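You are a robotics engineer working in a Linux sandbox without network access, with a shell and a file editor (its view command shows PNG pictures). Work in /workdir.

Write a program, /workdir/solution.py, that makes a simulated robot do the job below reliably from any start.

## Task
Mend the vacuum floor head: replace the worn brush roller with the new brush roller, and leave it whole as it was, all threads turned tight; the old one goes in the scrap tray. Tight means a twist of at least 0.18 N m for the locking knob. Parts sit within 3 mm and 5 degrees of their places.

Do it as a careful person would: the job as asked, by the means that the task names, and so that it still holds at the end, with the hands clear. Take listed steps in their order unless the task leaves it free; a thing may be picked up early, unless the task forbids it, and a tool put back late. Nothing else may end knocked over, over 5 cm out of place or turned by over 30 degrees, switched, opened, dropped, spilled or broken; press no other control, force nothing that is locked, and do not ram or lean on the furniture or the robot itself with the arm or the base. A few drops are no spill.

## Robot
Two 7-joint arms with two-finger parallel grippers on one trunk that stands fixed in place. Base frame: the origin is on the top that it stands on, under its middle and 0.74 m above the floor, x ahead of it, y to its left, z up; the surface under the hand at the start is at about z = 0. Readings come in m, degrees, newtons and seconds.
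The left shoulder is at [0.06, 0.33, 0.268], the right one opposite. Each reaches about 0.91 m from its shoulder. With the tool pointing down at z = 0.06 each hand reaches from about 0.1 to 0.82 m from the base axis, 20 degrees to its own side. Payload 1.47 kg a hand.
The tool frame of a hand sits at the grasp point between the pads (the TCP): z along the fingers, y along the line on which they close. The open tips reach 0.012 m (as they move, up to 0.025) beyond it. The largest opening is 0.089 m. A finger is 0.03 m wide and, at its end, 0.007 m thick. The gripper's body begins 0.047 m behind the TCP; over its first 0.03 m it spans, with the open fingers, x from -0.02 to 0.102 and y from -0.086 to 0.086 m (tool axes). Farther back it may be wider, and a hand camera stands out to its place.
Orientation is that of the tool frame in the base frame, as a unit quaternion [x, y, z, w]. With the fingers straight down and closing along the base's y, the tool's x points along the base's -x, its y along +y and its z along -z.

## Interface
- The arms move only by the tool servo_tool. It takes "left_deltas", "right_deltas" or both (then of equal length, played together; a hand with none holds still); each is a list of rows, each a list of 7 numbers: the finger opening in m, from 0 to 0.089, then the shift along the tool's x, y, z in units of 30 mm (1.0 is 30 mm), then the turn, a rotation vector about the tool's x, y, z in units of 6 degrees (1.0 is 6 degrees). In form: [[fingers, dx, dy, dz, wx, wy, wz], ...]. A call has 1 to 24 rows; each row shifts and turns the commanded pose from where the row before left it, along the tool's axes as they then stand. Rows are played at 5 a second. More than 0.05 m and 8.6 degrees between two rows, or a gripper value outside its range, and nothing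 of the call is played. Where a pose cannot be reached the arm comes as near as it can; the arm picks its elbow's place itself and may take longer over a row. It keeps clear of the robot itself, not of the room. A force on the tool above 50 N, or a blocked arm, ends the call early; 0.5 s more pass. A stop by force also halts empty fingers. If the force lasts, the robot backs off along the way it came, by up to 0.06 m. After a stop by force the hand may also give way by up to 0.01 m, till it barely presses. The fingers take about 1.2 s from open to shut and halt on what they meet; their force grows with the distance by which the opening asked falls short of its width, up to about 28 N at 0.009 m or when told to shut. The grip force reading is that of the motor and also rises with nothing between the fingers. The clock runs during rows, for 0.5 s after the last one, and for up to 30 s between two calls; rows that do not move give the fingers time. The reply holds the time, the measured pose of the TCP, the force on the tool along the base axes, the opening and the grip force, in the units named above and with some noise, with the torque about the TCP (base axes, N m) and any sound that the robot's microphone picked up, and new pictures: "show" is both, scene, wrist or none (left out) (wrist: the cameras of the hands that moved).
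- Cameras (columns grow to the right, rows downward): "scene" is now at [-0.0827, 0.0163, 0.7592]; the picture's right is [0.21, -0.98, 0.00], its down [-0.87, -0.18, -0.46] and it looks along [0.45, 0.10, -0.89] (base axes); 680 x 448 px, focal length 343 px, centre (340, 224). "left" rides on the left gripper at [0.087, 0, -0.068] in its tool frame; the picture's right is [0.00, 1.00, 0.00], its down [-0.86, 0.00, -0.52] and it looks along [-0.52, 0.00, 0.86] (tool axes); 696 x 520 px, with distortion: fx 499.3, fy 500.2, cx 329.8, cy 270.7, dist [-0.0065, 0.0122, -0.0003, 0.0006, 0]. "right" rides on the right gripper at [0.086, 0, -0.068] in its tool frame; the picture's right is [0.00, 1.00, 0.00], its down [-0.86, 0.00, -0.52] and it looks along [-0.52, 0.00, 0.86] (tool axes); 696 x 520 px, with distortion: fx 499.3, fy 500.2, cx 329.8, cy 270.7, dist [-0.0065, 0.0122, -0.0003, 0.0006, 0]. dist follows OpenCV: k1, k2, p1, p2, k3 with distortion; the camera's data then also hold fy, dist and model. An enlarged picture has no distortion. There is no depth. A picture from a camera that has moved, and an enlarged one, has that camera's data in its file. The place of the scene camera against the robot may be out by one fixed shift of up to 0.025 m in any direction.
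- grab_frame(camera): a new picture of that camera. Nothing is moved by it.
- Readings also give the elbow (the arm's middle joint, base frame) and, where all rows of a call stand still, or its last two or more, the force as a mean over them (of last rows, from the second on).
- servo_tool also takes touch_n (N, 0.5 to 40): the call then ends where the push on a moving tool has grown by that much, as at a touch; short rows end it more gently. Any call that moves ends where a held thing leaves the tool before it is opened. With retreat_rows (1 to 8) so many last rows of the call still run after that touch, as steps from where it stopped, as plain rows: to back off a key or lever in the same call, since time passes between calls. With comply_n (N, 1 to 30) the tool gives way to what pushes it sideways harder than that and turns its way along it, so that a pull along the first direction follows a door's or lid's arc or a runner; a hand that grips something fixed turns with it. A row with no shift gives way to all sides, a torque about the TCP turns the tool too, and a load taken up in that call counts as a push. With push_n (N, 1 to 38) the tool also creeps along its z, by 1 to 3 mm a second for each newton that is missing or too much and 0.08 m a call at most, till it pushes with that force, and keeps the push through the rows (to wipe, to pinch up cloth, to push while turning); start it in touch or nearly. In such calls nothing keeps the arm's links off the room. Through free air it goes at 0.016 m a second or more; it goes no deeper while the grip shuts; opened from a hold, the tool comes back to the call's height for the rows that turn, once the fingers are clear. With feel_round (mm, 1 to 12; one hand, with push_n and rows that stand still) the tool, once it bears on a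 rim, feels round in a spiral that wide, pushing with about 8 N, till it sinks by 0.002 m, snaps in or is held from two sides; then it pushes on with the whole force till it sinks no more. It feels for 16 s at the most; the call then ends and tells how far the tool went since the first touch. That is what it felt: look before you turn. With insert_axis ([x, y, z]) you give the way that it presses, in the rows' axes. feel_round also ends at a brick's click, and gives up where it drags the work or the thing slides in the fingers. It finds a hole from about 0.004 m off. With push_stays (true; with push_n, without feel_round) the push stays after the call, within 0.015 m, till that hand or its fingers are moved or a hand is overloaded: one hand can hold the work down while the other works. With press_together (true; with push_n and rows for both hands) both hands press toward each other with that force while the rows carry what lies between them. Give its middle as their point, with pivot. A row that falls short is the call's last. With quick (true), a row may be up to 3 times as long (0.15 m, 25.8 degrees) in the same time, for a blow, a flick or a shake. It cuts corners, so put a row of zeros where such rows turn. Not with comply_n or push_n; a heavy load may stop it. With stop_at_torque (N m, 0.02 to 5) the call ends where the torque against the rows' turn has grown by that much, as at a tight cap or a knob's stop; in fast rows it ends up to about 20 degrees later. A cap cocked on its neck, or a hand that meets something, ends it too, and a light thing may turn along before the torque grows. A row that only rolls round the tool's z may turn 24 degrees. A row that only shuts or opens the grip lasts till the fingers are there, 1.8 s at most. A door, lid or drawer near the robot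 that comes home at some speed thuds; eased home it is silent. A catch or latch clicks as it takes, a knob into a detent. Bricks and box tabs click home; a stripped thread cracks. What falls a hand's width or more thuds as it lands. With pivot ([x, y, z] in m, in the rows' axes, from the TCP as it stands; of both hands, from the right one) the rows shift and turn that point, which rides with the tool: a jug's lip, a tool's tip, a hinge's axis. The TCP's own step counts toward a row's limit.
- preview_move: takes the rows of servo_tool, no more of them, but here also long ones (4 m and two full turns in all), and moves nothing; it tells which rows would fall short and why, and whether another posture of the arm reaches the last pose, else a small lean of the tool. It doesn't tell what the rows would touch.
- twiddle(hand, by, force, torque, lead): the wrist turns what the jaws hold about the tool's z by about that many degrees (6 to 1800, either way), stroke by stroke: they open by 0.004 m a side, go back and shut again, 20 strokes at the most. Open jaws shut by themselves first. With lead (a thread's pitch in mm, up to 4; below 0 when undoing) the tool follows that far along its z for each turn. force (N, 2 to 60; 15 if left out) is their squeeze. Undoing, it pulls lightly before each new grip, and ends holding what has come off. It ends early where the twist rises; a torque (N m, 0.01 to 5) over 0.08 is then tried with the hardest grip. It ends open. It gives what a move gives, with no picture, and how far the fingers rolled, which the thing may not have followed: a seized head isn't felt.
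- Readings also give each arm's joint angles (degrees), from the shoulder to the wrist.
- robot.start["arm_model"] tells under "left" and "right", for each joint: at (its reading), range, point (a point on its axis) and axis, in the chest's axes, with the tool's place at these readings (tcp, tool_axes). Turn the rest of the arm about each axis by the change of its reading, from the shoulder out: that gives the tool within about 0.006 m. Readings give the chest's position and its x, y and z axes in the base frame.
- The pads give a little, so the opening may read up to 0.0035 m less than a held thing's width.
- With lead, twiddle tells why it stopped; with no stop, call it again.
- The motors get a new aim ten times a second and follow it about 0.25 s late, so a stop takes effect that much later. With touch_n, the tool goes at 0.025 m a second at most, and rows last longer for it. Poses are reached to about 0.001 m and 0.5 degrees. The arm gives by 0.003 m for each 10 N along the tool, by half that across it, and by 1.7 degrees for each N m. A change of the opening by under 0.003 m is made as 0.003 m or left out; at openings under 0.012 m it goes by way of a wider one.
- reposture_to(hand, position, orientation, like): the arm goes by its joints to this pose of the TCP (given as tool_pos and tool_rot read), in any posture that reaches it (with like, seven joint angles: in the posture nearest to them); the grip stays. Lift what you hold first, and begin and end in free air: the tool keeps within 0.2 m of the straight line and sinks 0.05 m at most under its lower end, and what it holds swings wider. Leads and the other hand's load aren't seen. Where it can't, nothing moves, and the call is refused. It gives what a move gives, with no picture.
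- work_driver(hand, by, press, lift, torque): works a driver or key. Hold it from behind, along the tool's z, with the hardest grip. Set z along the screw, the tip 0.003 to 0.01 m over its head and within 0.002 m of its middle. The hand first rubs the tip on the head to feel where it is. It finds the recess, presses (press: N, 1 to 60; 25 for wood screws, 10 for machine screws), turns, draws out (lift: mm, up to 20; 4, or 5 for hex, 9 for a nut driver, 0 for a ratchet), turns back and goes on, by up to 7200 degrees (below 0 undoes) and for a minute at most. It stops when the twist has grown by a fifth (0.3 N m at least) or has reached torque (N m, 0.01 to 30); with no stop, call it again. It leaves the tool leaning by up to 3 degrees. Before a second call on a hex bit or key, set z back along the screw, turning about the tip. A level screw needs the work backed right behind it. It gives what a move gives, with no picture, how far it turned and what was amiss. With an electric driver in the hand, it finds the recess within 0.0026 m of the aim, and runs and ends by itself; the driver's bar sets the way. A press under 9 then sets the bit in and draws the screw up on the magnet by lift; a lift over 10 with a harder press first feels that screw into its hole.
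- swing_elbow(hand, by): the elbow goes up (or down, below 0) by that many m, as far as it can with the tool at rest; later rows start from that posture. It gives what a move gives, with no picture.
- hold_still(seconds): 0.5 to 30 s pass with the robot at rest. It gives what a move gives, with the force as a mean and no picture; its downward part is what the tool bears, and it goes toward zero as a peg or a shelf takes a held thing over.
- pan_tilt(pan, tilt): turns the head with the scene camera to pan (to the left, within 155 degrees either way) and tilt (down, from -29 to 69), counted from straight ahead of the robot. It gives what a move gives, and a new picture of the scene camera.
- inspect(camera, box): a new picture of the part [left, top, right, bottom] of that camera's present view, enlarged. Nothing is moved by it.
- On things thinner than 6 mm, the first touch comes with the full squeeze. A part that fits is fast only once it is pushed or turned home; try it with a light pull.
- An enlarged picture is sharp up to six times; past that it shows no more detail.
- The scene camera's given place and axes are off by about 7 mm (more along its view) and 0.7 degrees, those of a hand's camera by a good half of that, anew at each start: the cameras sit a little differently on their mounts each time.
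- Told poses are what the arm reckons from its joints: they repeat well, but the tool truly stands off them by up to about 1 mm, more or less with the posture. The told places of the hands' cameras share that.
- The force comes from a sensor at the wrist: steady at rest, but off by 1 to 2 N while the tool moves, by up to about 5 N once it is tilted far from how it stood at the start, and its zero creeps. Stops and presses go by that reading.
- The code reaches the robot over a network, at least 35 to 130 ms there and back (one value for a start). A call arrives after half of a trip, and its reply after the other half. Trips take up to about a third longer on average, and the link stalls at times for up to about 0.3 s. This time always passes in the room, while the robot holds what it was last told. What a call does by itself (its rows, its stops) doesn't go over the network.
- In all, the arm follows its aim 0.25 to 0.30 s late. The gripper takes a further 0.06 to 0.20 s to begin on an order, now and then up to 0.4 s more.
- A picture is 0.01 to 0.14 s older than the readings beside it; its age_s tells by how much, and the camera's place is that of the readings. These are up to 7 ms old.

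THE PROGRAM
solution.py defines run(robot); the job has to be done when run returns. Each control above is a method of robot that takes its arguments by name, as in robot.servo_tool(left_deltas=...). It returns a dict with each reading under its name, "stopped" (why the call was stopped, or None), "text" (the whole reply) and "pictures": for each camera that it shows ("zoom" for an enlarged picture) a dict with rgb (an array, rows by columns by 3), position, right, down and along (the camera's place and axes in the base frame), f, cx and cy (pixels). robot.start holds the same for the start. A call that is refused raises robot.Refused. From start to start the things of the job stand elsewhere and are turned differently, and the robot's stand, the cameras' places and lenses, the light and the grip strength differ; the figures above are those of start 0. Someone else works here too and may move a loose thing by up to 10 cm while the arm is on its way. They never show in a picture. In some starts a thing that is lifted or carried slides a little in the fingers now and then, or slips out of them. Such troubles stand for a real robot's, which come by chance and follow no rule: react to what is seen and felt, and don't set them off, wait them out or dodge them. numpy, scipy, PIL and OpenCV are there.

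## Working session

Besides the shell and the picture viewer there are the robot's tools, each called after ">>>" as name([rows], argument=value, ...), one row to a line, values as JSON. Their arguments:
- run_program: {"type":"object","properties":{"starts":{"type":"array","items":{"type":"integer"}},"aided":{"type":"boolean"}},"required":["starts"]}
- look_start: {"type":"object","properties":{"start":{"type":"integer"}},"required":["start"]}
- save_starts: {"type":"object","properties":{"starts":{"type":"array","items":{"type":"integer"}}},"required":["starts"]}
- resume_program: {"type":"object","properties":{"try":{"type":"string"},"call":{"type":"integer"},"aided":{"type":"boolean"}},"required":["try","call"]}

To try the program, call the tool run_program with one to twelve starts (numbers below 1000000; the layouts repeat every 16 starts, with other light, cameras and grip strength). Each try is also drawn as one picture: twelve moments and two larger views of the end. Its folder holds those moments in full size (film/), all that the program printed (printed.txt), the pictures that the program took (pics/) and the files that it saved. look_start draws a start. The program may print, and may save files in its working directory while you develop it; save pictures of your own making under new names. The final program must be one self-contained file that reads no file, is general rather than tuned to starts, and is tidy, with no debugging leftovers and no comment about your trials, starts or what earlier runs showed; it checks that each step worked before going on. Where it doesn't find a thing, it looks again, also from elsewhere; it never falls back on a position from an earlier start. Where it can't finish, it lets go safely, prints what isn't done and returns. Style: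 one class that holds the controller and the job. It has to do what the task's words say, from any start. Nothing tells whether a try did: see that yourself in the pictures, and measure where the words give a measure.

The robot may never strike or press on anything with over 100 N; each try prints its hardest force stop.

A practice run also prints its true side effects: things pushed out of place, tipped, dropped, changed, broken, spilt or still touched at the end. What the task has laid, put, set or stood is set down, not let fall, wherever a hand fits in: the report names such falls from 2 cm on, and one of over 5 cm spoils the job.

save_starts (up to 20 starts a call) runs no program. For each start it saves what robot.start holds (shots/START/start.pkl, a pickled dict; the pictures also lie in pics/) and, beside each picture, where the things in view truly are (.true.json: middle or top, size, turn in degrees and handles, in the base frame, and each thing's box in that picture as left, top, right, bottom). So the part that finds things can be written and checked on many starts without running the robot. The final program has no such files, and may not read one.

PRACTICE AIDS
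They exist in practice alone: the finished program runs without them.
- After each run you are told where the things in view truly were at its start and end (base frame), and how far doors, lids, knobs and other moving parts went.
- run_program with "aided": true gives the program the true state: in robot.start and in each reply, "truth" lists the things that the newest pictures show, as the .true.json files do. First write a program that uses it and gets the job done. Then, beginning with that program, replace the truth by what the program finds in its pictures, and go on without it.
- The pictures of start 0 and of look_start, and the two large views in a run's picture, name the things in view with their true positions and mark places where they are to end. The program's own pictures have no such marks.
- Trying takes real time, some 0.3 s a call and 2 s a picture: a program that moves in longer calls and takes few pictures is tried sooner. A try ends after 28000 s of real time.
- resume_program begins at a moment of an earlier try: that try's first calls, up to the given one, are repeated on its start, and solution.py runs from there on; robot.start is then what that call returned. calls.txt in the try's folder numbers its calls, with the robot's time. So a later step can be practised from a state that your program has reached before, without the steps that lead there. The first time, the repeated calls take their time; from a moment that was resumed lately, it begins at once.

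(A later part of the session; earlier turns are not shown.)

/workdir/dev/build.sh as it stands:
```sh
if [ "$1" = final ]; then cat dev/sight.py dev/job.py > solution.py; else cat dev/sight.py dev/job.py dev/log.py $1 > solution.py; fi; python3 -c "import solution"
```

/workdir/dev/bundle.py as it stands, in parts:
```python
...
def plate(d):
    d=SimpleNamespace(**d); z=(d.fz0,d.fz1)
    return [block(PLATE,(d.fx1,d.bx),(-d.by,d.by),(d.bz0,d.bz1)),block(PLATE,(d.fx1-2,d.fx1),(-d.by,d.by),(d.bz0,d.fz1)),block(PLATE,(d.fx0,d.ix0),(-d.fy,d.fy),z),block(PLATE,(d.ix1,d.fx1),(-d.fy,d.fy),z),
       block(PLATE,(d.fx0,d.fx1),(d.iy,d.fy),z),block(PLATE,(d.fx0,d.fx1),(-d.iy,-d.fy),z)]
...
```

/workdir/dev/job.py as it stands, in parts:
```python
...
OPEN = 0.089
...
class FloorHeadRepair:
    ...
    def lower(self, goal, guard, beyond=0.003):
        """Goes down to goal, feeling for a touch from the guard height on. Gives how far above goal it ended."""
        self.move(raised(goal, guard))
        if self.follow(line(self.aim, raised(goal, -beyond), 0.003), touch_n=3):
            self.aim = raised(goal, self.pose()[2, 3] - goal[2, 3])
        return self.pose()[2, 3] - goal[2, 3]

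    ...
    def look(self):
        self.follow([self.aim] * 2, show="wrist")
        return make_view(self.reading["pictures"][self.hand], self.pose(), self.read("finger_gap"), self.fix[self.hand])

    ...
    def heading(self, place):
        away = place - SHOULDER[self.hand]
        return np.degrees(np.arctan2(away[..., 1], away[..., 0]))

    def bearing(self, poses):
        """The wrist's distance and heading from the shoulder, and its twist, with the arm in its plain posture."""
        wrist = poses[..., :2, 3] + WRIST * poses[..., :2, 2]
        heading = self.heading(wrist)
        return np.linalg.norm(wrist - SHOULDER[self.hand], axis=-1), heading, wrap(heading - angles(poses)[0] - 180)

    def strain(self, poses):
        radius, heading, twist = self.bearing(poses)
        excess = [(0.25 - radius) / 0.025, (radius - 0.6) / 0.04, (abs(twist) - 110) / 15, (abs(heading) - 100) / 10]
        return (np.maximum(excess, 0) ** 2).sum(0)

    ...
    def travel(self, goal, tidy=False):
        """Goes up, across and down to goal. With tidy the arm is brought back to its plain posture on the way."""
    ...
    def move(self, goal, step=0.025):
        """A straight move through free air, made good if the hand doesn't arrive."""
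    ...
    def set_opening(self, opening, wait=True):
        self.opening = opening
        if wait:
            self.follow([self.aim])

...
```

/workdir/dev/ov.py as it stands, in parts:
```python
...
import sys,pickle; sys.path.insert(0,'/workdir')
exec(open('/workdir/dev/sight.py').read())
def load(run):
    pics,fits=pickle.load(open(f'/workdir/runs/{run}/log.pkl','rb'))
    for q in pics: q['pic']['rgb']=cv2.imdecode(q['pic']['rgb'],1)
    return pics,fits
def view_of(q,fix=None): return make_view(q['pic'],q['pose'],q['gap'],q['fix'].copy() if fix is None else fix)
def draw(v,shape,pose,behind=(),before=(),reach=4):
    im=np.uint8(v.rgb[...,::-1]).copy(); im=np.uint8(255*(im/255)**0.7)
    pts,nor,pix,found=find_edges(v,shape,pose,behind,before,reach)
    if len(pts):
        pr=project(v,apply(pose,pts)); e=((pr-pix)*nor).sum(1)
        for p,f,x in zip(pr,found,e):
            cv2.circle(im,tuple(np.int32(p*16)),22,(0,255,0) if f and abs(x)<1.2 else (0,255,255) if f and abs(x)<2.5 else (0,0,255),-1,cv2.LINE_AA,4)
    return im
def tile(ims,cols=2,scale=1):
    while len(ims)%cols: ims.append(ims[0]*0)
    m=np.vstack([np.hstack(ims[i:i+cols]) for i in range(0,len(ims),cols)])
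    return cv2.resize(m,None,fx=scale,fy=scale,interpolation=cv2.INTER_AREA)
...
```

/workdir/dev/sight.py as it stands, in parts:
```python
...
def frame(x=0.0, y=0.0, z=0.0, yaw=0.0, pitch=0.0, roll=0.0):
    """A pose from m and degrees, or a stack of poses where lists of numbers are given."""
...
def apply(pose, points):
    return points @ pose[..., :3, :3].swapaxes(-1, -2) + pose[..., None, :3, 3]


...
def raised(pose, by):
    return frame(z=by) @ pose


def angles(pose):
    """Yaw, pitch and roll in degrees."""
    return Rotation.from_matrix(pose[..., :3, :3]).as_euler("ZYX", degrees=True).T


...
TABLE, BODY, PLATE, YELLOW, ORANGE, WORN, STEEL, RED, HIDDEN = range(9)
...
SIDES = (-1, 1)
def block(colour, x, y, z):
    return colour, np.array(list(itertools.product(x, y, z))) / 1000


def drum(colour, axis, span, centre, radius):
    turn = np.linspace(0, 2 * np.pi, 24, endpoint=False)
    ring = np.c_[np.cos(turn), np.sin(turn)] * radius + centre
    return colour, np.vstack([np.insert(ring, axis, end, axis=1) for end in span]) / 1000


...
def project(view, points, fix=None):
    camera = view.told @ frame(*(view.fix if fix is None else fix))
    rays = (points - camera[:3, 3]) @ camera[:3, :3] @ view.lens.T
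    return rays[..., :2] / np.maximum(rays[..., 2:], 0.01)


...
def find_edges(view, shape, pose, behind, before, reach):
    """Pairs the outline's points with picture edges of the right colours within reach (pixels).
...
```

View /tmp/a.png

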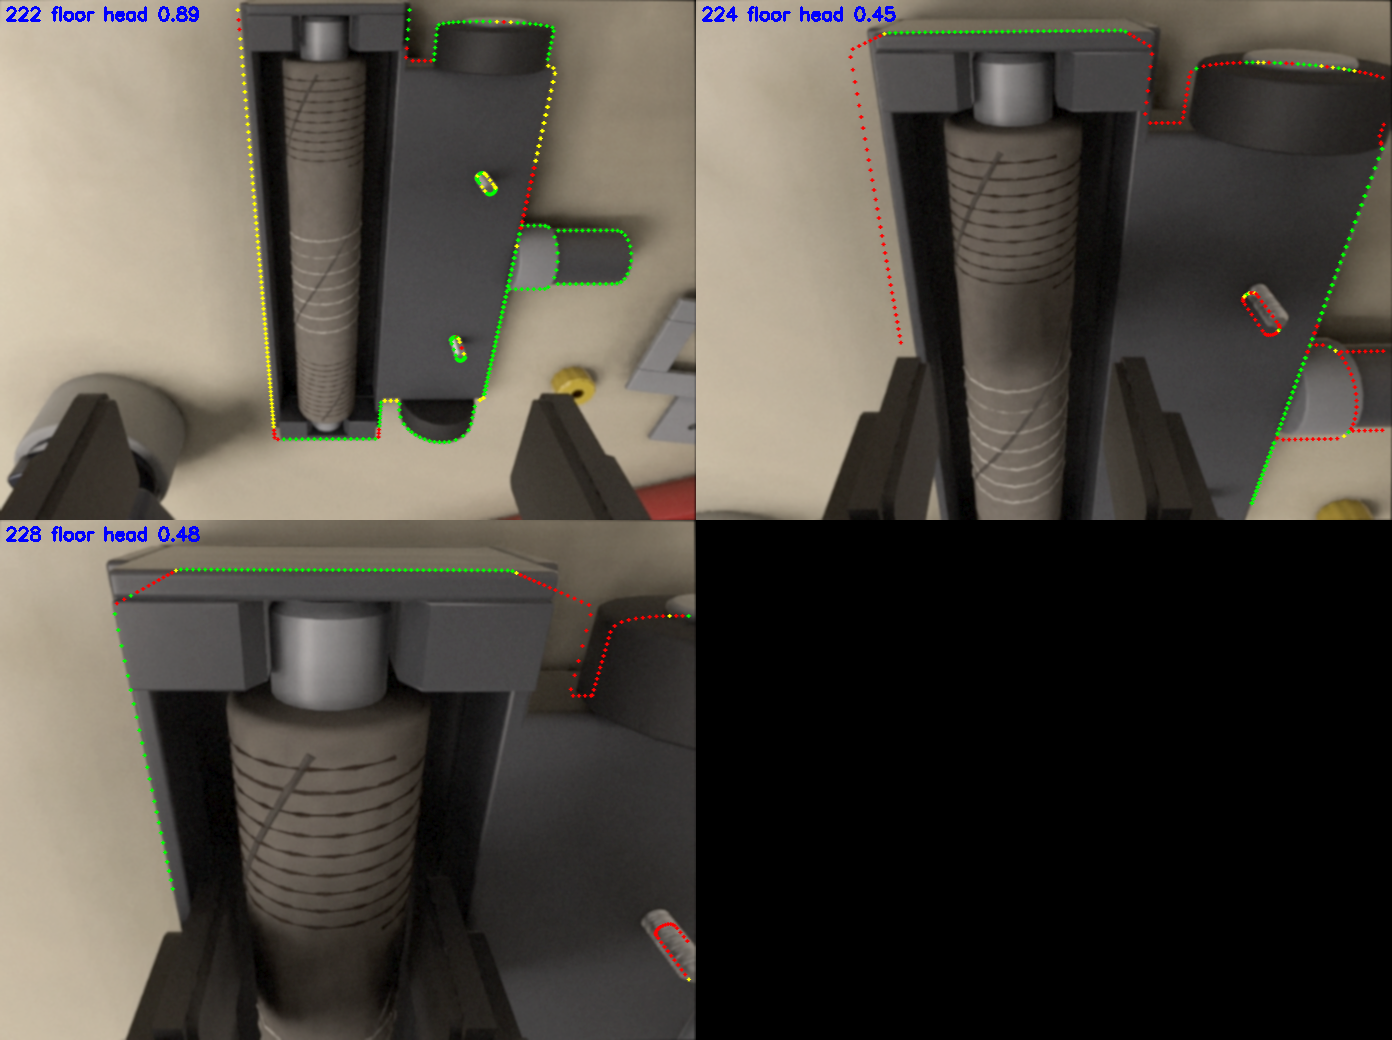

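```bash
cd /workdir && cat dev/xlib.py dev/x1.py dev/bundle.py dev/show.sh; grep -n "fit floor head" runs/020_start14/log.txt | sed -n 8,20p; sed -n 214,222p runs/020_start14/calls.txt
```

```text
def tr(J, px, tag=''):
    J.look(); T = {t['name'][-4:]: t for t in px.truth if t['name'][-4:] in ('head', 'knob')}
    print('   TRUTH', tag, T['head']['centre'], T['head']['yaw'], 'knob', T['knob']['centre'], 'rel', wrap(T['knob']['yaw'] - T['head']['yaw']))
def turn(J, angle, step, **o):
    turns = np.linspace(0, angle, int(np.ceil(abs(angle) / step)) + 1)[1:]
    before = J.aim
    s = J.follow(list(J.aim @ frame(z=-turns * LEAD, yaw=-turns)), **o)
    if s:
        pass
    return s
def press(J, d): J.follow([raised(J.aim, -d)] * 3)
def ease(J): J.follow([raised(J.aim, J.pose()[2, 3] - J.aim[2, 3])] * 2)
def tr(J, px, tag=''):
    J.look(); T = {t['name'][-4:]: t for t in px.truth if t['name'][-4:] in ('head', 'knob')}
    print('   TRUTH', tag, T['head']['centre'], T['head']['yaw'], 'knob', T['knob']['centre'], 'rel', wrap(T['knob']['yaw'] - T['head']['yaw']))
def turn(J, angle, step, **o):
    turns = np.linspace(0, angle, int(np.ceil(abs(angle) / step)) + 1)[1:]
    before = J.aim
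    s = J.follow(list(J.aim @ frame(z=-turns * LEAD, yaw=-turns)), **o)
    if s:
        pass
    return s
def press(J, d): J.follow([raised(J.aim, -d)] * 3)
def ease(J): J.follow([raised(J.aim, J.pose()[2, 3] - J.aim[2, 3])] * 2)

def go(J, px):
    J.hand='right'; J.aim=J.pose(); J.opening=0.038
    J.move(frame(0.2785,0.016,0.0625,115))
    J.set_opening(0)
    press(J, 0.005); turn(J, -40, 4); ease(J); turn(J, -100, 24); tr(J, px, 'wrenched')
    turn(J, 150, 10, stop_at_torque=0.08); tr(J, px, 'run down')
    press(J, 0.005)
    for i in range(12):
        turn(J, 3, 3)
        if i % 2: tr(J, px)
    press(J, 0.004)
    for i in range(12):
        turn(J, 3, 3)
        if i % 2: tr(J, px)
    ease(J); J.set_opening(0.036); tr(J, px)
import sys; sys.path.insert(0,'dev')
from dims import *
import vis
from scipy.sparse import lil_matrix
D=dict(tx0=-108,tx1=-42,ty=120,tz=40,ex0=-105,ex1=-45,ey=125,ez=40,ez0=1,tz0=1,dx=24,dy=100,dz=28,dz0=3,wx=-3,wr=24,wz=24,wy0=101,wy1=118,nx=85,nr=14,nz=20,cx=45,cr=17,
 fx0=-110,fx1=-37,fy=125,fz0=40,fz1=43,ix0=-96,ix1=-55.5,iy=106,bx=18,by=75,bz0=28.,bz1=32,kr=12.7,kz0=32,kz1=46,ky=50,lip=30,lx=-110,ly=100,sr=3,sz=42,hr=3.5,rl=105,rr=18,rx=-75,rz=26)
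def body(d):
    d=SimpleNamespace(**d)
    return [block(BODY,(d.tx1,d.dx),(-d.dy,d.dy),(d.dz0,d.dz)),drum(BODY,0,(d.cx,d.nx),(0,d.nz),d.nr),drum(PLATE,0,(d.dx,d.cx),(0,d.nz),d.cr),block(BODY,(d.tx1,d.dx),(-d.dy,d.dy),(d.dz,)),
      drum(BODY,1,(d.wy0,d.wy1),(d.wx,d.wz),d.wr),drum(BODY,1,(-d.wy0,-d.wy1),(d.wx,d.wz),d.wr),
      block(BODY,(d.tx0,d.tx1),(-d.ty,d.ty),(d.tz0,d.tz)),block(BODY,(d.ex0,d.ex1),(-d.ey,d.ey),(d.ez0,d.ez))]
def plate(d):
    d=SimpleNamespace(**d); z=(d.fz0,d.fz1)
    return [block(PLATE,(d.fx1,d.bx),(-d.by,d.by),(d.bz0,d.bz1)),block(PLATE,(d.fx1-2,d.fx1),(-d.by,d.by),(d.bz0,d.fz1)),block(PLATE,(d.fx0,d.ix0),(-d.fy,d.fy),z),block(PLATE,(d.ix1,d.fx1),(-d.fy,d.fy),z),
       block(PLATE,(d.fx0,d.fx1),(d.iy,d.fy),z),block(PLATE,(d.fx0,d.fx1),(-d.iy,-d.fy),z)]
def studs(d):
    d=SimpleNamespace(**d); return [drum(STEEL,2,(d.dz,d.sz),(0,s*d.ky),d.sr) for s in (-1,1)]
def holes(d):
    d=SimpleNamespace(**d); return [drum(HOLE,2,(d.bz1,),(0,s*d.ky),d.hr) for s in (-1,1)]
MODELS=dict(full=lambda d:body(d)+plate(d)+knobs(d),empty=lambda d:body(d)+studs(d),nok=lambda d:body(d)+plate(d))
def locate(C_solids,P):
    """for edge points P find (ia, ib, share) over concatenated corners"""
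    out=[];C=np.vstack([c for _,c in C_solids]); A=[];B=[];o=0
    for _,c in C_solids:
        i,j=np.triu_indices(len(c),1); A+=list(i+o);B+=list(j+o);o+=len(c)
    A=np.array(A);B=np.array(B); e=C[B]-C[A]; L=(e*e).sum(1)+1e-18
    for p in P:
        t=np.clip(((p-C[A])*e).sum(1)/L,0,1); dd=np.linalg.norm(C[A]+e*t[:,None]-p,axis=1); k=dd.argmin(); out.append((A[k],B[k],t[k]))
    o=np.array(out); return o[:,0].astype(int),o[:,1].astype(int),o[:,2]
groups=[]  # (model, views, pose, fix)
for f in sorted(glob.glob('runs/01[01]_start*/log.pkl')):
    L=[l for l in pickle.load(open(f,'rb')) if l['tag']=='head']
    if len(L)<3: continue
    fix=np.zeros(6); V=[fromlog(l,fix) for l in L]
    t=[t for t in L[0]['truth'] if t['name']=='sole plate'][0]; a=np.radians(t['yaw']+90)
    p=np.r_[np.array(t['centre'][:2])+0.046*np.array([np.cos(a),np.sin(a)]),0,t['yaw']+90,0,0]
    groups.append(SimpleNamespace(name=f.split('/')[1],model='full',V=V,pose=p.copy(),true=p,fix=fix))
fix=np.zeros(6)
p=np.array([0.3154,0.0494,0,-47,0,0])
groups.append(SimpleNamespace(name='0',model='full',V=[load(f'runs/003_start0/pics/{n}_right',fix) for n in ('004','005','007','008','009')],pose=p.copy(),true=p,fix=fix))
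p=np.array([0.3147,0.0453,0,-48,0,0])
groups.append(SimpleNamespace(name='0e',model='empty',V=[load(f'runs/008_start0/pics/{n}_right',fix) for n in ('181','182','183','184','186')],pose=p.copy(),true=p,fix=fix))
import cv2
fix=np.zeros(6); V=[]
for q in pickle.load(open('runs/016_start0/log.pkl','rb'))[0]:
    if q['n'] in (16,19,22,25,28,30,33):
        q['pic']['rgb']=cv2.imdecode(q['pic']['rgb'],1); V.append(make_view(q['pic'],q['pose']@np.diag([-1.,1,-1,1]),q['gap'],fix))
p=np.array([0.3154,0.0494,0,-47,0,0]); groups.insert(0,SimpleNamespace(name='016',model='full',V=V,pose=p.copy(),true=p,fix=fix))
FIXED={'ky','kz1','fy','rl','rr','rx','rz','hr','lip','lx','ly'}
keys=[k for k in D if k not in FIXED]
fixes=[]; [fixes.append(g.fix) for g in groups if not any(g.fix is f for f in fixes)]
FS=np.array([0.004,0.004,0.006,0.5,0.5,0.5])
if __name__=='__main__':
    D00=dict(D)
    for g in groups:
        g.pose,s,n=fit(g.V,MODELS[g.model](D),g.pose,FLAT,reaches=(20,12,6,4),calibrate=g.model=='full')
    for it,reach in enumerate((8,6,6,4,4,3,3)):
        nd=len(keys); N=nd+3*len(groups)+6*len(fixes); H=np.zeros((N,N)); b=np.zeros(N); obs=[]
        for gi,g in enumerate(groups):
            S=MODELS[g.model](D); C=np.vstack([c for _,c in S]); dC=[np.vstack([c for _,c in MODELS[g.model]({**D,k:D[k]+1})])-C for k in keys]
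            fi=[i for i,f in enumerate(fixes) if f is g.fix][0]; tot=inl=0
            for v in g.V:
                P,Nn,Se,ok=find_edges(v,S,g.pose,(),(),reach); tot+=len(ok); P,Nn,Se=P[ok],Nn[ok],Se[ok]
                ia,ib,t=locate(S,P)
                res=lambda P,pose,fix:((project(v,apply(frame(pose),P),fix)-Se)*Nn).sum(1)
                r=res(P,g.pose,g.fix); J=np.zeros((len(r),N)); inl+=(abs(r)<1.5).sum()
                for k in range(nd): J[:,k]=(res(P+0.01*(dC[k][ia]*(1-t[:,None])+dC[k][ib]*t[:,None]),g.pose,g.fix)-r)/0.01
                for j,(k,e) in enumerate(((0,1e-5),(1,1e-5),(3,1e-3))): J[:,nd+3*gi+j]=(res(P,g.pose+e*np.eye(6)[k],g.fix)-r)/e
                for k in range(6): e=FS[k]*1e-3; J[:,nd+3*len(groups)+6*fi+k]=(res(P,g.pose,g.fix+e*np.eye(6)[k])-r)/e
                obs.append((J,r))
            g.share=inl/tot
        J=np.vstack([o[0] for o in obs]); r=np.concatenate([o[1] for o in obs])
        pw=np.r_[np.full(nd,1/2.0),np.tile([1,1,1e-3],len(groups)),np.tile(2/FS,len(fixes))]
        p0=np.r_[[D[k]-D00[k] for k in keys],np.zeros(3*len(groups)),np.concatenate(fixes)]
        x=np.zeros(N); A=np.zeros((1,N)); A[0,nd+3*len(groups)+2::6]=1/len(fixes)/0.00001
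        for _ in range(8):
            w=1/(1+((r+J@x)/(reach/4))**2); x=np.linalg.solve(J.T@(J*w[:,None])+np.diag(pw**2)+A.T@A,-J.T@(w*r)-pw**2*p0-A.T@A@p0)
        for k,d in zip(keys,x): D[k]+=d
        for gi,g in enumerate(groups): g.pose[[0,1,3]]+=x[nd+3*gi:nd+3*gi+3]
        for fi,f in enumerate(fixes): f+=x[nd+3*len(groups)+6*fi:][:6]
        print(it,np.mean([g.share for g in groups]).round(3),np.median(abs(r)).round(2))
    print({k:round(float(v),1) for k,v in D.items()})
    for g in groups: print(g.name,np.round((g.pose-g.true)[[0,1,3]]*[1000,1000,1],1),np.round(g.fix*[1000,1000,1000,1,1,1],1),round(g.share,2))
    pickle.dump((D,[(g.pose,g.fix) for g in groups]),open('dev/bundle.pkl','wb'))
    save([overlay(v,MODELS[g.model](D),g.pose) for g,i in ((groups[0],0),(groups[0],1),(groups[3],3),(groups[-2],3),(groups[-1],1),(groups[-1],3)) for v in [g.V[i]]],2)
cut -c1-${2:-220} runs/$1/log.txt | sed "s/ servo / /; s/J3,7 [-0-9.,]*//; s/{'show': 'wrist'}/L/; s/^ *//"
89:  fit floor head v1 m0.59 (269.1 55.9 0.0|-24.7 0.0 0.0) moved 0.7 err [ 0.6  0.1 -0. ]
95:  fit floor head v1 m0.59 (269.1 55.4 0.0|-24.9 0.0 0.0) moved 0.5 err [ 0.7 -0.3  0. ]
96:  fit floor head v1 m0.59 (269.1 55.4 0.0|-24.9 0.0 0.0) moved 0.5 err [ 0.6 -0.3 -0. ]
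190:  fit floor head v1 m0.85 (268.8 57.5 0.0|-23.0 0.0 0.0) moved 2.2 err [ 0.2  1.4 -0. ]
193:  fit floor head v1 m0.71 (268.5 57.0 0.0|-23.1 0.0 0.0) moved 0.6 err [-0.1  0.9 -0. ]
199:  fit floor head v1 m0.54 (268.4 56.9 0.0|-22.9 0.0 0.0) moved 0.1 err [-0.2  0.8 -0. ]
200:  fit floor head v1 m0.54 (268.4 56.9 0.0|-22.9 0.0 0.0) moved 0.1 err [-0.2  0.8 -0. ]
301:  fit floor head v1 m0.99 (270.6 56.7 0.0|-21.4 0.0 0.0) moved 2.2 err [ 0.8  0.2 -0. ]
304:  fit floor head v1 m0.88 (270.5 56.9 0.0|-21.4 0.0 0.0) moved 0.3 err [ 0.7  0.5 -0. ]
310:  fit floor head v1 m0.87 (270.0 56.9 0.0|-21.3 0.0 0.0) moved 0.5 err [ 0.3  0.5 -0. ]
335:  fit floor head v1 m0.89 (270.5 56.6 0.0|-21.4 0.0 0.0) moved 0.6 err [ 0.8  0.2 -0. ]
338:  fit floor head v1 m0.45 (268.2 55.1 0.0|-21.0 0.0 0.0) moved 2.7 err [-1.6 -1.4 -0. ]
339:  fit floor head v1 m0.45 (268.2 55.1 0.0|-21.0 0.0 0.0) moved 2.7 err [-1.5 -1.3 -0. ]
214 422.1 s servo_tool
215 423.3 s servo_tool
216 427.1 s servo_tool
217 428.4 s servo_tool
218 429.7 s servo_tool
219 431.3 s servo_tool
220 434.4 s servo_tool
221 435.7 s reposture_to
222 436.8 s servo_tool
```

```bash
cd /workdir && grep -n "fit scrap tray\|fit sole plate\|  fix" runs/020_start14/log.txt | head; cat > dev/x2.py <<'EOF'
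def go(J, px):
    J.hand='right'; J.aim=J.pose(); J.opening=OPEN
    J.fix['right'][:]=[0.0007,-0.0063,0.0009,0.1,0.3,-0.1]
    J.head.pose=frame(0.2705,0.0566,0,-21.4)
    J.plate.mounted=False
    for k in J.knobs: k.mounted=False
    def views():
        for twist in (-140,-100,-60,-20,20,60,100,140):
            for pitch,dist,y in ((20,0.24,0.0),(-20,0.17,0.08*(1 if twist%80<40 else -1))):
                point = apply(J.head.pose, np.array([[-0.055, y, 0.03]]))[0]
                pose = frame(*point, J.heading(point[:2]) - 180 - twist, pitch) @ frame(0.087 - 0.44 * dist, 0, 0.9 * dist - 0.068)
                if pose[2,3]<0.09: pose=raised(pose,0.09-pose[2,3])
                if J.strain(pose)>8: continue
                try:
                    J.travel(pose); J.look()
                except RuntimeError as e: print('skip',e); J.aim=J.pose()
    views()
    goal=J.head.pose@J.worn.seat@frame(yaw=180 if abs(J.bearing(J.head.pose@J.worn.seat)[2])>100 else 0)@J.worn.grips[0]
    J.set_opening(0.043); J.travel(raised(goal,0.05)); J.lower(goal,0.03,0); J.move(raised(J.aim,0.001)); J.set_opening(0)
    J.move(raised(J.aim,0.1),0.01); J.look()
    J.travel(frame(0.35,-0.26,0.12,angles(J.aim)[0])); J.look(); J.set_opening(OPEN)
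    views()
EOF
sh dev/build.sh dev/x2.py
```

```text
37:  fit scrap tray v6 m0.68 (296.2 -255.1 0.0|0.1 0.0 0.0) moved 0.9 
38:  fit scrap tray v6 m0.01 (321.9 -255.1 0.0|0.0 0.0 0.0) moved 6.2 
39:  fit scrap tray v6 m0.01 (275.8 -255.3 0.0|0.2 0.0 0.0) moved 11.8 
58:  fix [-4.8 -7.2  8.6 -0.1  0.2 -0.2]
78:  fix [ 0.7 -6.3  0.9  0.1  0.3 -0.1]
320:  fit sole plate v1 m0.86 (441.7 -178.6 39.8|-120.0 0.6 0.1) moved 2.2 err [1.4 0.9 0.3]
```

>>> resume_program(try="020_start14", call=222, aided=true)

```text
start 14: the program ran to its end; ended at 615 s after 112 calls; force stops 0; side effects: none; picture: runs/021_start14/film.png
truly, at the start (base frame, m): vacuum floor head middle [0.257, 0.061, 0.024], turned -115.0 degrees; new brush roller middle [0.137, 0.444, 0.018], turned -9.0 degrees; sole plate middle [0.227, 0.075, 0.037], turned -115.0 degrees; locking knob middle [0.289, 0.101, 0.039], turned -115.0 degrees; locking knob middle [0.248, 0.01, 0.039], turned -115.0 degrees; worn brush roller middle [0.2, 0.087, 0.026], turned -115.0 degrees; scrap tray top [0.3, -0.26, 0.004], turned -90.0 degrees; leaflet middle [0.519, 0.176, 0.133], turned -90.0 degrees; brush rest middle [0.29, 0.335, 0.013], turned -90.0 degrees; scrap tray middle [0.3, -0.26, 0.015], turned -90.0 degrees; motor filters box middle [0.33, 0.64, 0.07], turned -78.0 degrees
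truly, at the end (base frame, m): vacuum floor head middle [0.258, 0.061, 0.024], turned -111.0 degrees; new brush roller middle [0.137, 0.444, 0.018], turned -9.0 degrees; sole plate middle [0.462, -0.141, 0.009], turned 150.0 degrees; locking knob middle [0.337, 0.22, 0.007], turned 135.0 degrees; worn brush roller middle [0.321, -0.283, 0.048], turned -111.0 degrees; scrap tray middle [0.3, -0.26, 0.015], turned -90.0 degrees; leaflet middle [0.519, 0.176, 0.133], turned -90.0 degrees; brush rest middle [0.29, 0.335, 0.013], turned -90.0 degrees; motor filters box middle [0.33, 0.64, 0.07], turned -78.0 degrees; wheel wax tin lid middle [0.31, -0.42, 0.027], turned -90.0 degrees; wheel wax tin middle [0.31, -0.42, 0.013], turned -90.0 degrees
```

```bash
cd /workdir && cat > /tmp/v.py <<'EOF'
import sys; sys.path.insert(0,'/workdir/dev')
from ov import *
pics,fits=load(sys.argv[1])
print(len(pics),[q['n'] for q in pics])
ims=[]
for i in map(int,sys.argv[2:]):
    q=pics[i]; im=q['pic']['rgb'][...,::-1]; im=np.uint8(255*(im/255)**0.6).copy(); cv2.putText(im,str(i),(5,20),0,0.6,(255,0,0),2); ims.append(im)
cv2.imwrite('/tmp/a.png',tile(ims,2 if len(ims)<5 else 3,1 if len(ims)<5 else 0.75))
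EOF
grep -c skip runs/021_start14/log.txt; python3 /tmp/v.py 021_start14 -1 -3 -5 -7 -9 -11
```

```text
0
34 [2, 5, 8, 11, 14, 17, 20, 23, 26, 29, 32, 35, 38, 41, 44, 47, 57, 62, 67, 70, 73, 76, 79, 82, 85, 88, 91, 94, 97, 100, 103, 106, 109, 112]
```

View /tmp/a.png

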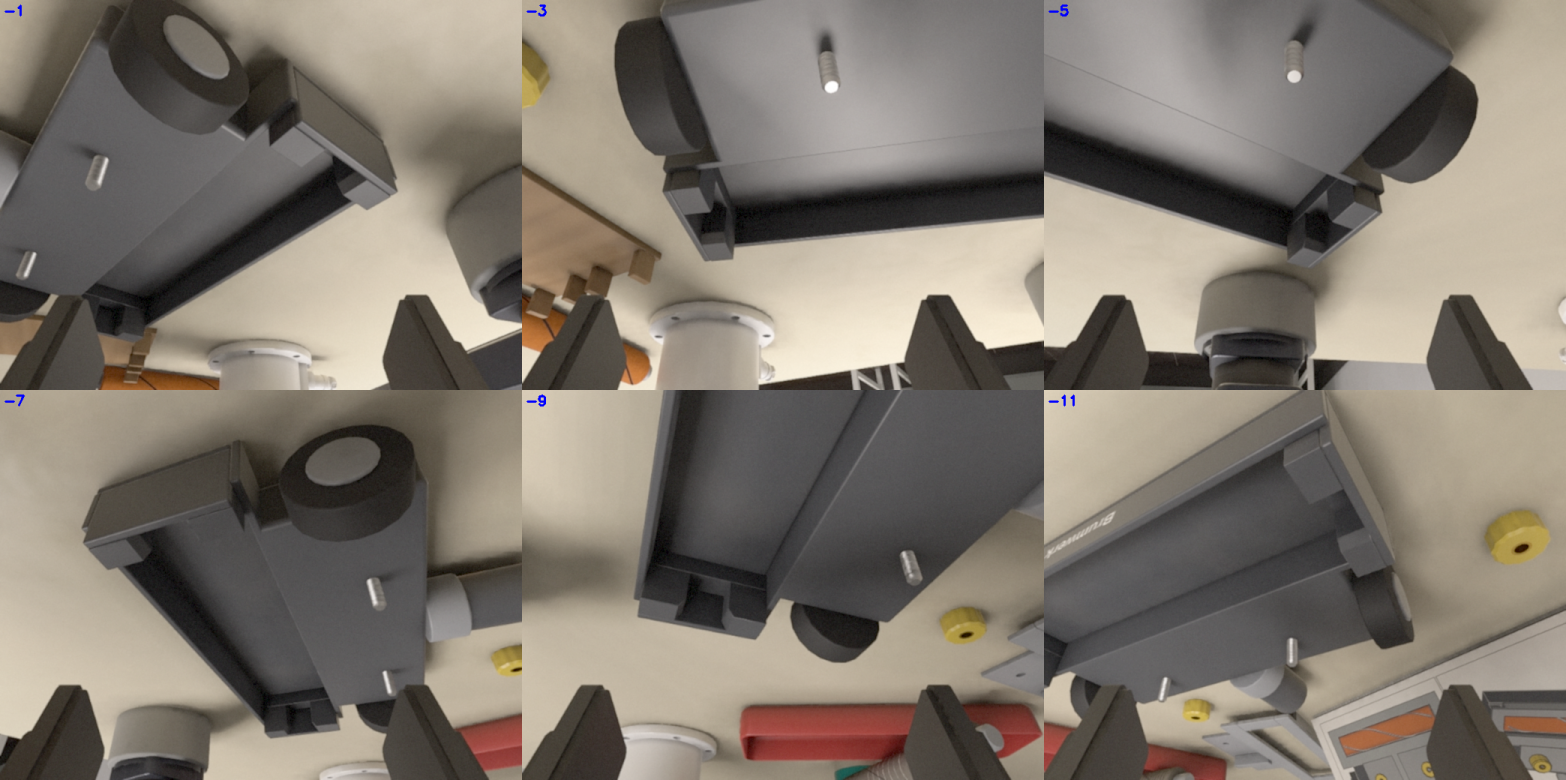

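```bash
cd /workdir && cat > dev/bundle2.py <<'EOF'
import sys; sys.path.insert(0,'/workdir/dev')
from ov import *
D=dict(tx0=-109.5,tx1=-41,ty=122,tz=28,tz0=1,ex0=-106,ex1=-44,ey=124.5,ey0=107,ez=37,ez0=1,dx=24.3,dy=99,dz=28,dz0=5,wx=-3.8,wr=23.7,wz=23.9,wy0=100,wy1=115.1,nx=84.3,nr=14.7,nz=18.2,cx=44.4,cr=17.5,
 sr=2.5,sz=43.3,ky=50, fx0=-109.5,fx1=-35.8,fy=125,fz0=38,fz1=41,ix0=-94.6,ix1=-54.8,iy=105.5,bx=18,by=74.8,bz1=31.5,kr=12.2,kz0=32,kz1=46)
def body(d):
    d=SimpleNamespace(**d)
    return [block(BODY,(-44,d.dx),(-d.dy,d.dy),(d.dz0,d.dz)),drum(BODY,0,(d.cx,d.nx),(0,d.nz),d.nr),drum(PLATE,0,(d.dx,d.cx),(0,d.nz),d.cr),block(BODY,(-44,d.dx),(-d.dy,d.dy),(d.dz,)),
      *(drum(BODY,1,(s*d.wy0,s*d.wy1),(d.wx,d.wz),d.wr) for s in SIDES),
      block(BODY,(d.tx0,d.tx1),(-d.ty,d.ty),(d.tz0,d.tz)),*(block(BODY,(d.ex0,d.ex1),(s*d.ey0,s*d.ey),(d.ez0,d.ez)) for s in SIDES)]
def studs(d):
    d=SimpleNamespace(**d); return [drum(STEEL,2,(d.dz,d.sz),(0,s*d.ky),d.sr) for s in (-1,1)]
def plate(d):
    d=SimpleNamespace(**d)
    bars=[((d.fx0,d.ix0),(-d.fy,d.fy)),((d.ix1,d.fx1),(-d.fy,d.fy)),*(((d.fx0,d.fx1),(d.iy*s,d.fy*s)) for s in SIDES)]
    return [block(BODY,(-36,d.bx),(-d.by,d.by),(28,d.bz1)),block(PLATE,(-36,d.bx),(-d.by,d.by),(d.bz1,)),*(block(c,x,y,z) for c,z in ((BODY,(d.fz0,d.fz1)),(PLATE,(d.fz1,))) for x,y in bars)]
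def knobs(d):
    d=SimpleNamespace(**d); return [drum(YELLOW,2,(d.kz0,d.kz1),(0,s*d.ky),d.kr) for s in (-1,1)]
MODELS=dict(full=lambda d:body(d)+plate(d)+knobs(d),empty=lambda d:body(d)+studs(d))
def locate(S,P):
    out=[];C=np.vstack([c for _,c in S]); A=[];B=[];o=0
    for _,c in S:
        i,j=np.triu_indices(len(c),1); A+=list(i+o);B+=list(j+o);o+=len(c)
    A=np.array(A);B=np.array(B); e=C[B]-C[A]; L=(e*e).sum(1)+1e-18
    for p in P:
        t=np.clip(((p-C[A])*e).sum(1)/L,0,1); dd=np.linalg.norm(C[A]+e*t[:,None]-p,axis=1); k=dd.argmin(); out.append((A[k],B[k],t[k]))
    o=np.array(out); return o[:,0].astype(int),o[:,1].astype(int),o[:,2]
groups=[]; fixes=[]
def add(name,model,pics,pose,fix):
    if not any(fix is f for f in fixes): fixes.append(fix)
    groups.append(SimpleNamespace(name=name,model=model,V=[view_of(q,fix) for q in pics],pose=np.array(pose,float),fix=fix,truth=[t for q in pics for t in q['truth'] if t['name'].endswith('head')][0]))
pics,_=load('021_start14'); fr=np.array([0.0007,-0.0063,0.0009,0.1,0.3,-0.1])
add('14in','empty',pics[:16],[0.2705,0.0566,0,-21.4,0,0],fr); add('14out','empty',pics[18:],[0.2705,0.0566,0,-21.4,0,0],fr)
for run in ('020_start14','020_start0'):
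    pics,fits=load(run)
    for k,f in enumerate([f for f in fits if f['nv']==4]):
        Q=[q for q in pics if q['n']<=f['n']][-4:]
        add(run+Q[0]['hand'],'full',Q,np.r_[f['pose'][:3,3],angles(f['pose'])],fr if run=='020_start14' and Q[0]['hand']=='right' else f['fix'].copy())
FIXED={'ky','kz1','fy'}
keys=[k for k in D if k not in FIXED]
FS=np.array([0.004,0.004,0.006,0.5,0.5,0.5])
if __name__=='__main__':
    D00=dict(D)
    for it,reach in enumerate((10,8,6,4,4,3,3)):
        nd=len(keys); N=nd+3*len(groups)+6*len(fixes); obs=[]
        for gi,g in enumerate(groups):
            S=MODELS[g.model](D); C=np.vstack([c for _,c in S]); dC=[np.vstack([c for _,c in MODELS[g.model]({**D,k:D[k]+1})])-C for k in keys]
            fi=[i for i,f in enumerate(fixes) if f is g.fix][0]; tot=inl=0
            for v in g.V:
                P,Nn,Se,ok=find_edges(v,S,frame(*g.pose),(),(),reach); tot+=len(ok); P,Nn,Se=P[ok],Nn[ok],Se[ok]
                ia,ib,t=locate(S,P)
                res=lambda P,pose,fix:((project(v,apply(frame(*pose),P),fix)-Se)*Nn).sum(1)
                r=res(P,g.pose,g.fix); J=np.zeros((len(r),N)); inl+=(abs(r)<1.5).sum()
                for k in range(nd): J[:,k]=(res(P+0.01*(dC[k][ia]*(1-t[:,None])+dC[k][ib]*t[:,None]),g.pose,g.fix)-r)/0.01
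                for j,(k,e) in enumerate(((0,1e-5),(1,1e-5),(3,1e-3))): J[:,nd+3*gi+j]=(res(P,g.pose+e*np.eye(6)[k],g.fix)-r)/e
                for k in range(6): e=FS[k]*1e-3; J[:,nd+3*len(groups)+6*fi+k]=(res(P,g.pose,g.fix+e*np.eye(6)[k])-r)/e
                obs.append((J,r))
            g.share=inl/tot
        J=np.vstack([o[0] for o in obs]); r=np.concatenate([o[1] for o in obs])
        pw=np.r_[np.full(nd,1/2.0),np.tile([1,1,1e-3],len(groups)),np.tile(2/FS,len(fixes))]
        p0=np.r_[[D[k]-D00[k] for k in keys],np.zeros(3*len(groups)),np.concatenate(fixes)]
        x=np.zeros(N)
        for _ in range(8):
            w=1/(1+((r+J@x)/(reach/4))**2); x=np.linalg.solve(J.T@(J*w[:,None])+np.diag(pw**2),-J.T@(w*r)-pw**2*p0)
        for k,d in zip(keys,x): D[k]+=d
        for gi,g in enumerate(groups): g.pose[[0,1,3]]+=x[nd+3*gi:nd+3*gi+3]
        for fi,f in enumerate(fixes): f+=x[nd+3*len(groups)+6*fi:][:6]
        print(it,[round(g.share,2) for g in groups],np.median(abs(r)).round(2),flush=True)
    print({k:round(float(v),1) for k,v in D.items()})
    for g in groups: print(g.name,np.round(g.pose[[0,1,3]]*[1000,1000,1],1),np.round(g.fix*[1000,1000,1000,1,1,1],1),round(g.share,2), np.round(apply(frame(*g.pose),np.array([[-.0126,0,.024]]))[0]*1000,1), g.truth['centre'],g.truth['yaw'])
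    cv2.imwrite('/tmp/a.png',tile([draw(g.V[i],MODELS[g.model](D),frame(*g.pose)) for g,i in ((groups[0],0),(groups[0],5),(groups[1],15),(groups[1],8),(groups[1],5),(groups[2],1))],3,0.75))
EOF
time python3 dev/bundle2.py
```

```text
0 [np.float64(0.57), np.float64(0.59), np.float64(0.75), np.float64(0.74), np.float64(0.77), np.float64(0.76)] 0.8
1 [np.float64(0.76), np.float64(0.77), np.float64(0.85), np.float64(0.83), np.float64(0.84), np.float64(0.84)] 0.44
2 [np.float64(0.78), np.float64(0.79), np.float64(0.87), np.float64(0.83), np.float64(0.86), np.float64(0.85)] 0.38
3 [np.float64(0.79), np.float64(0.8), np.float64(0.87), np.float64(0.84), np.float64(0.89), np.float64(0.86)] 0.32
4 [np.float64(0.79), np.float64(0.8), np.float64(0.86), np.float64(0.84), np.float64(0.88), np.float64(0.85)] 0.3
5 [np.float64(0.79), np.float64(0.8), np.float64(0.86), np.float64(0.84), np.float64(0.88), np.float64(0.85)] 0.29
6 [np.float64(0.79), np.float64(0.8), np.float64(0.86), np.float64(0.83), np.float64(0.88), np.float64(0.83)] 0.28
{'tx0': -110.0, 'tx1': -40.4, 'ty': 124.6, 'tz': 27.9, 'tz0': 1.8, 'ex0': -106.1, 'ex1': -44.4, 'ey': 124.7, 'ey0': 108.3, 'ez': 38.3, 'ez0': 2.0, 'dx': 24.5, 'dy': 99.2, 'dz': 27.5, 'dz0': 23.1, 'wx': -4.1, 'wr': 23.7, 'wz': 25.1, 'wy0': 100.2, 'wy1': 115.6, 'nx': 84.7, 'nr': 14.8, 'nz': 19.4, 'cx': 44.5, 'cr': 17.5, 'sr': 2.5, 'sz': 44.2, 'ky': 50.0, 'fx0': -109.8, 'fx1': -36.4, 'fy': 125.0, 'fz0': 38.6, 'fz1': 42.2, 'ix0': -95.3, 'ix1': -55.1, 'iy': 106.2, 'bx': 18.0, 'by': 74.9, 'bz1': 32.5, 'kr': 12.4, 'kz0': 33.1, 'kz1': 46.0}
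14in [270.9  56.7 -21.2] [ 0.3 -4.9 -0.8  0.   0.4  0.1] 0.79 [259.2  61.2  24. ] [0.258, 0.061, 0.024] -111.0
14out [270.8  56.6 -21.2] [ 0.3 -4.9 -0.8  0.   0.4  0.1] 0.8 [259.1  61.1  24. ] [0.258, 0.061, 0.024] -111.0
020_start14left [269.2  55.1 -24.5] [-4.9 -6.4  7.  -0.   0.2 -0.2] 0.86 [257.7  60.4  24. ] [0.257, 0.061, 0.024] -115.0
020_start14right [269.6  56.2 -24.7] [ 0.3 -4.9 -0.8  0.   0.4  0.1] 0.83 [258.1  61.4  24. ] [0.257, 0.061, 0.024] -115.0
020_start0left [314.5  48.8 -47.3] [ 0.1  0.1 -2.7  0.1  0.2  0.1] 0.88 [306.   58.1  24. ] [0.306, 0.059, 0.024] -137.0
020_start0right [316.1  49.8 -47.4] [ 1.5 -1.8 -4.5  0.4 -0.2 -0.3] 0.83 [307.6  59.   24. ] [0.306, 0.059, 0.024] -137.0
real	1m10.153s
user	1m11.020s
sys	0m0.247s
```

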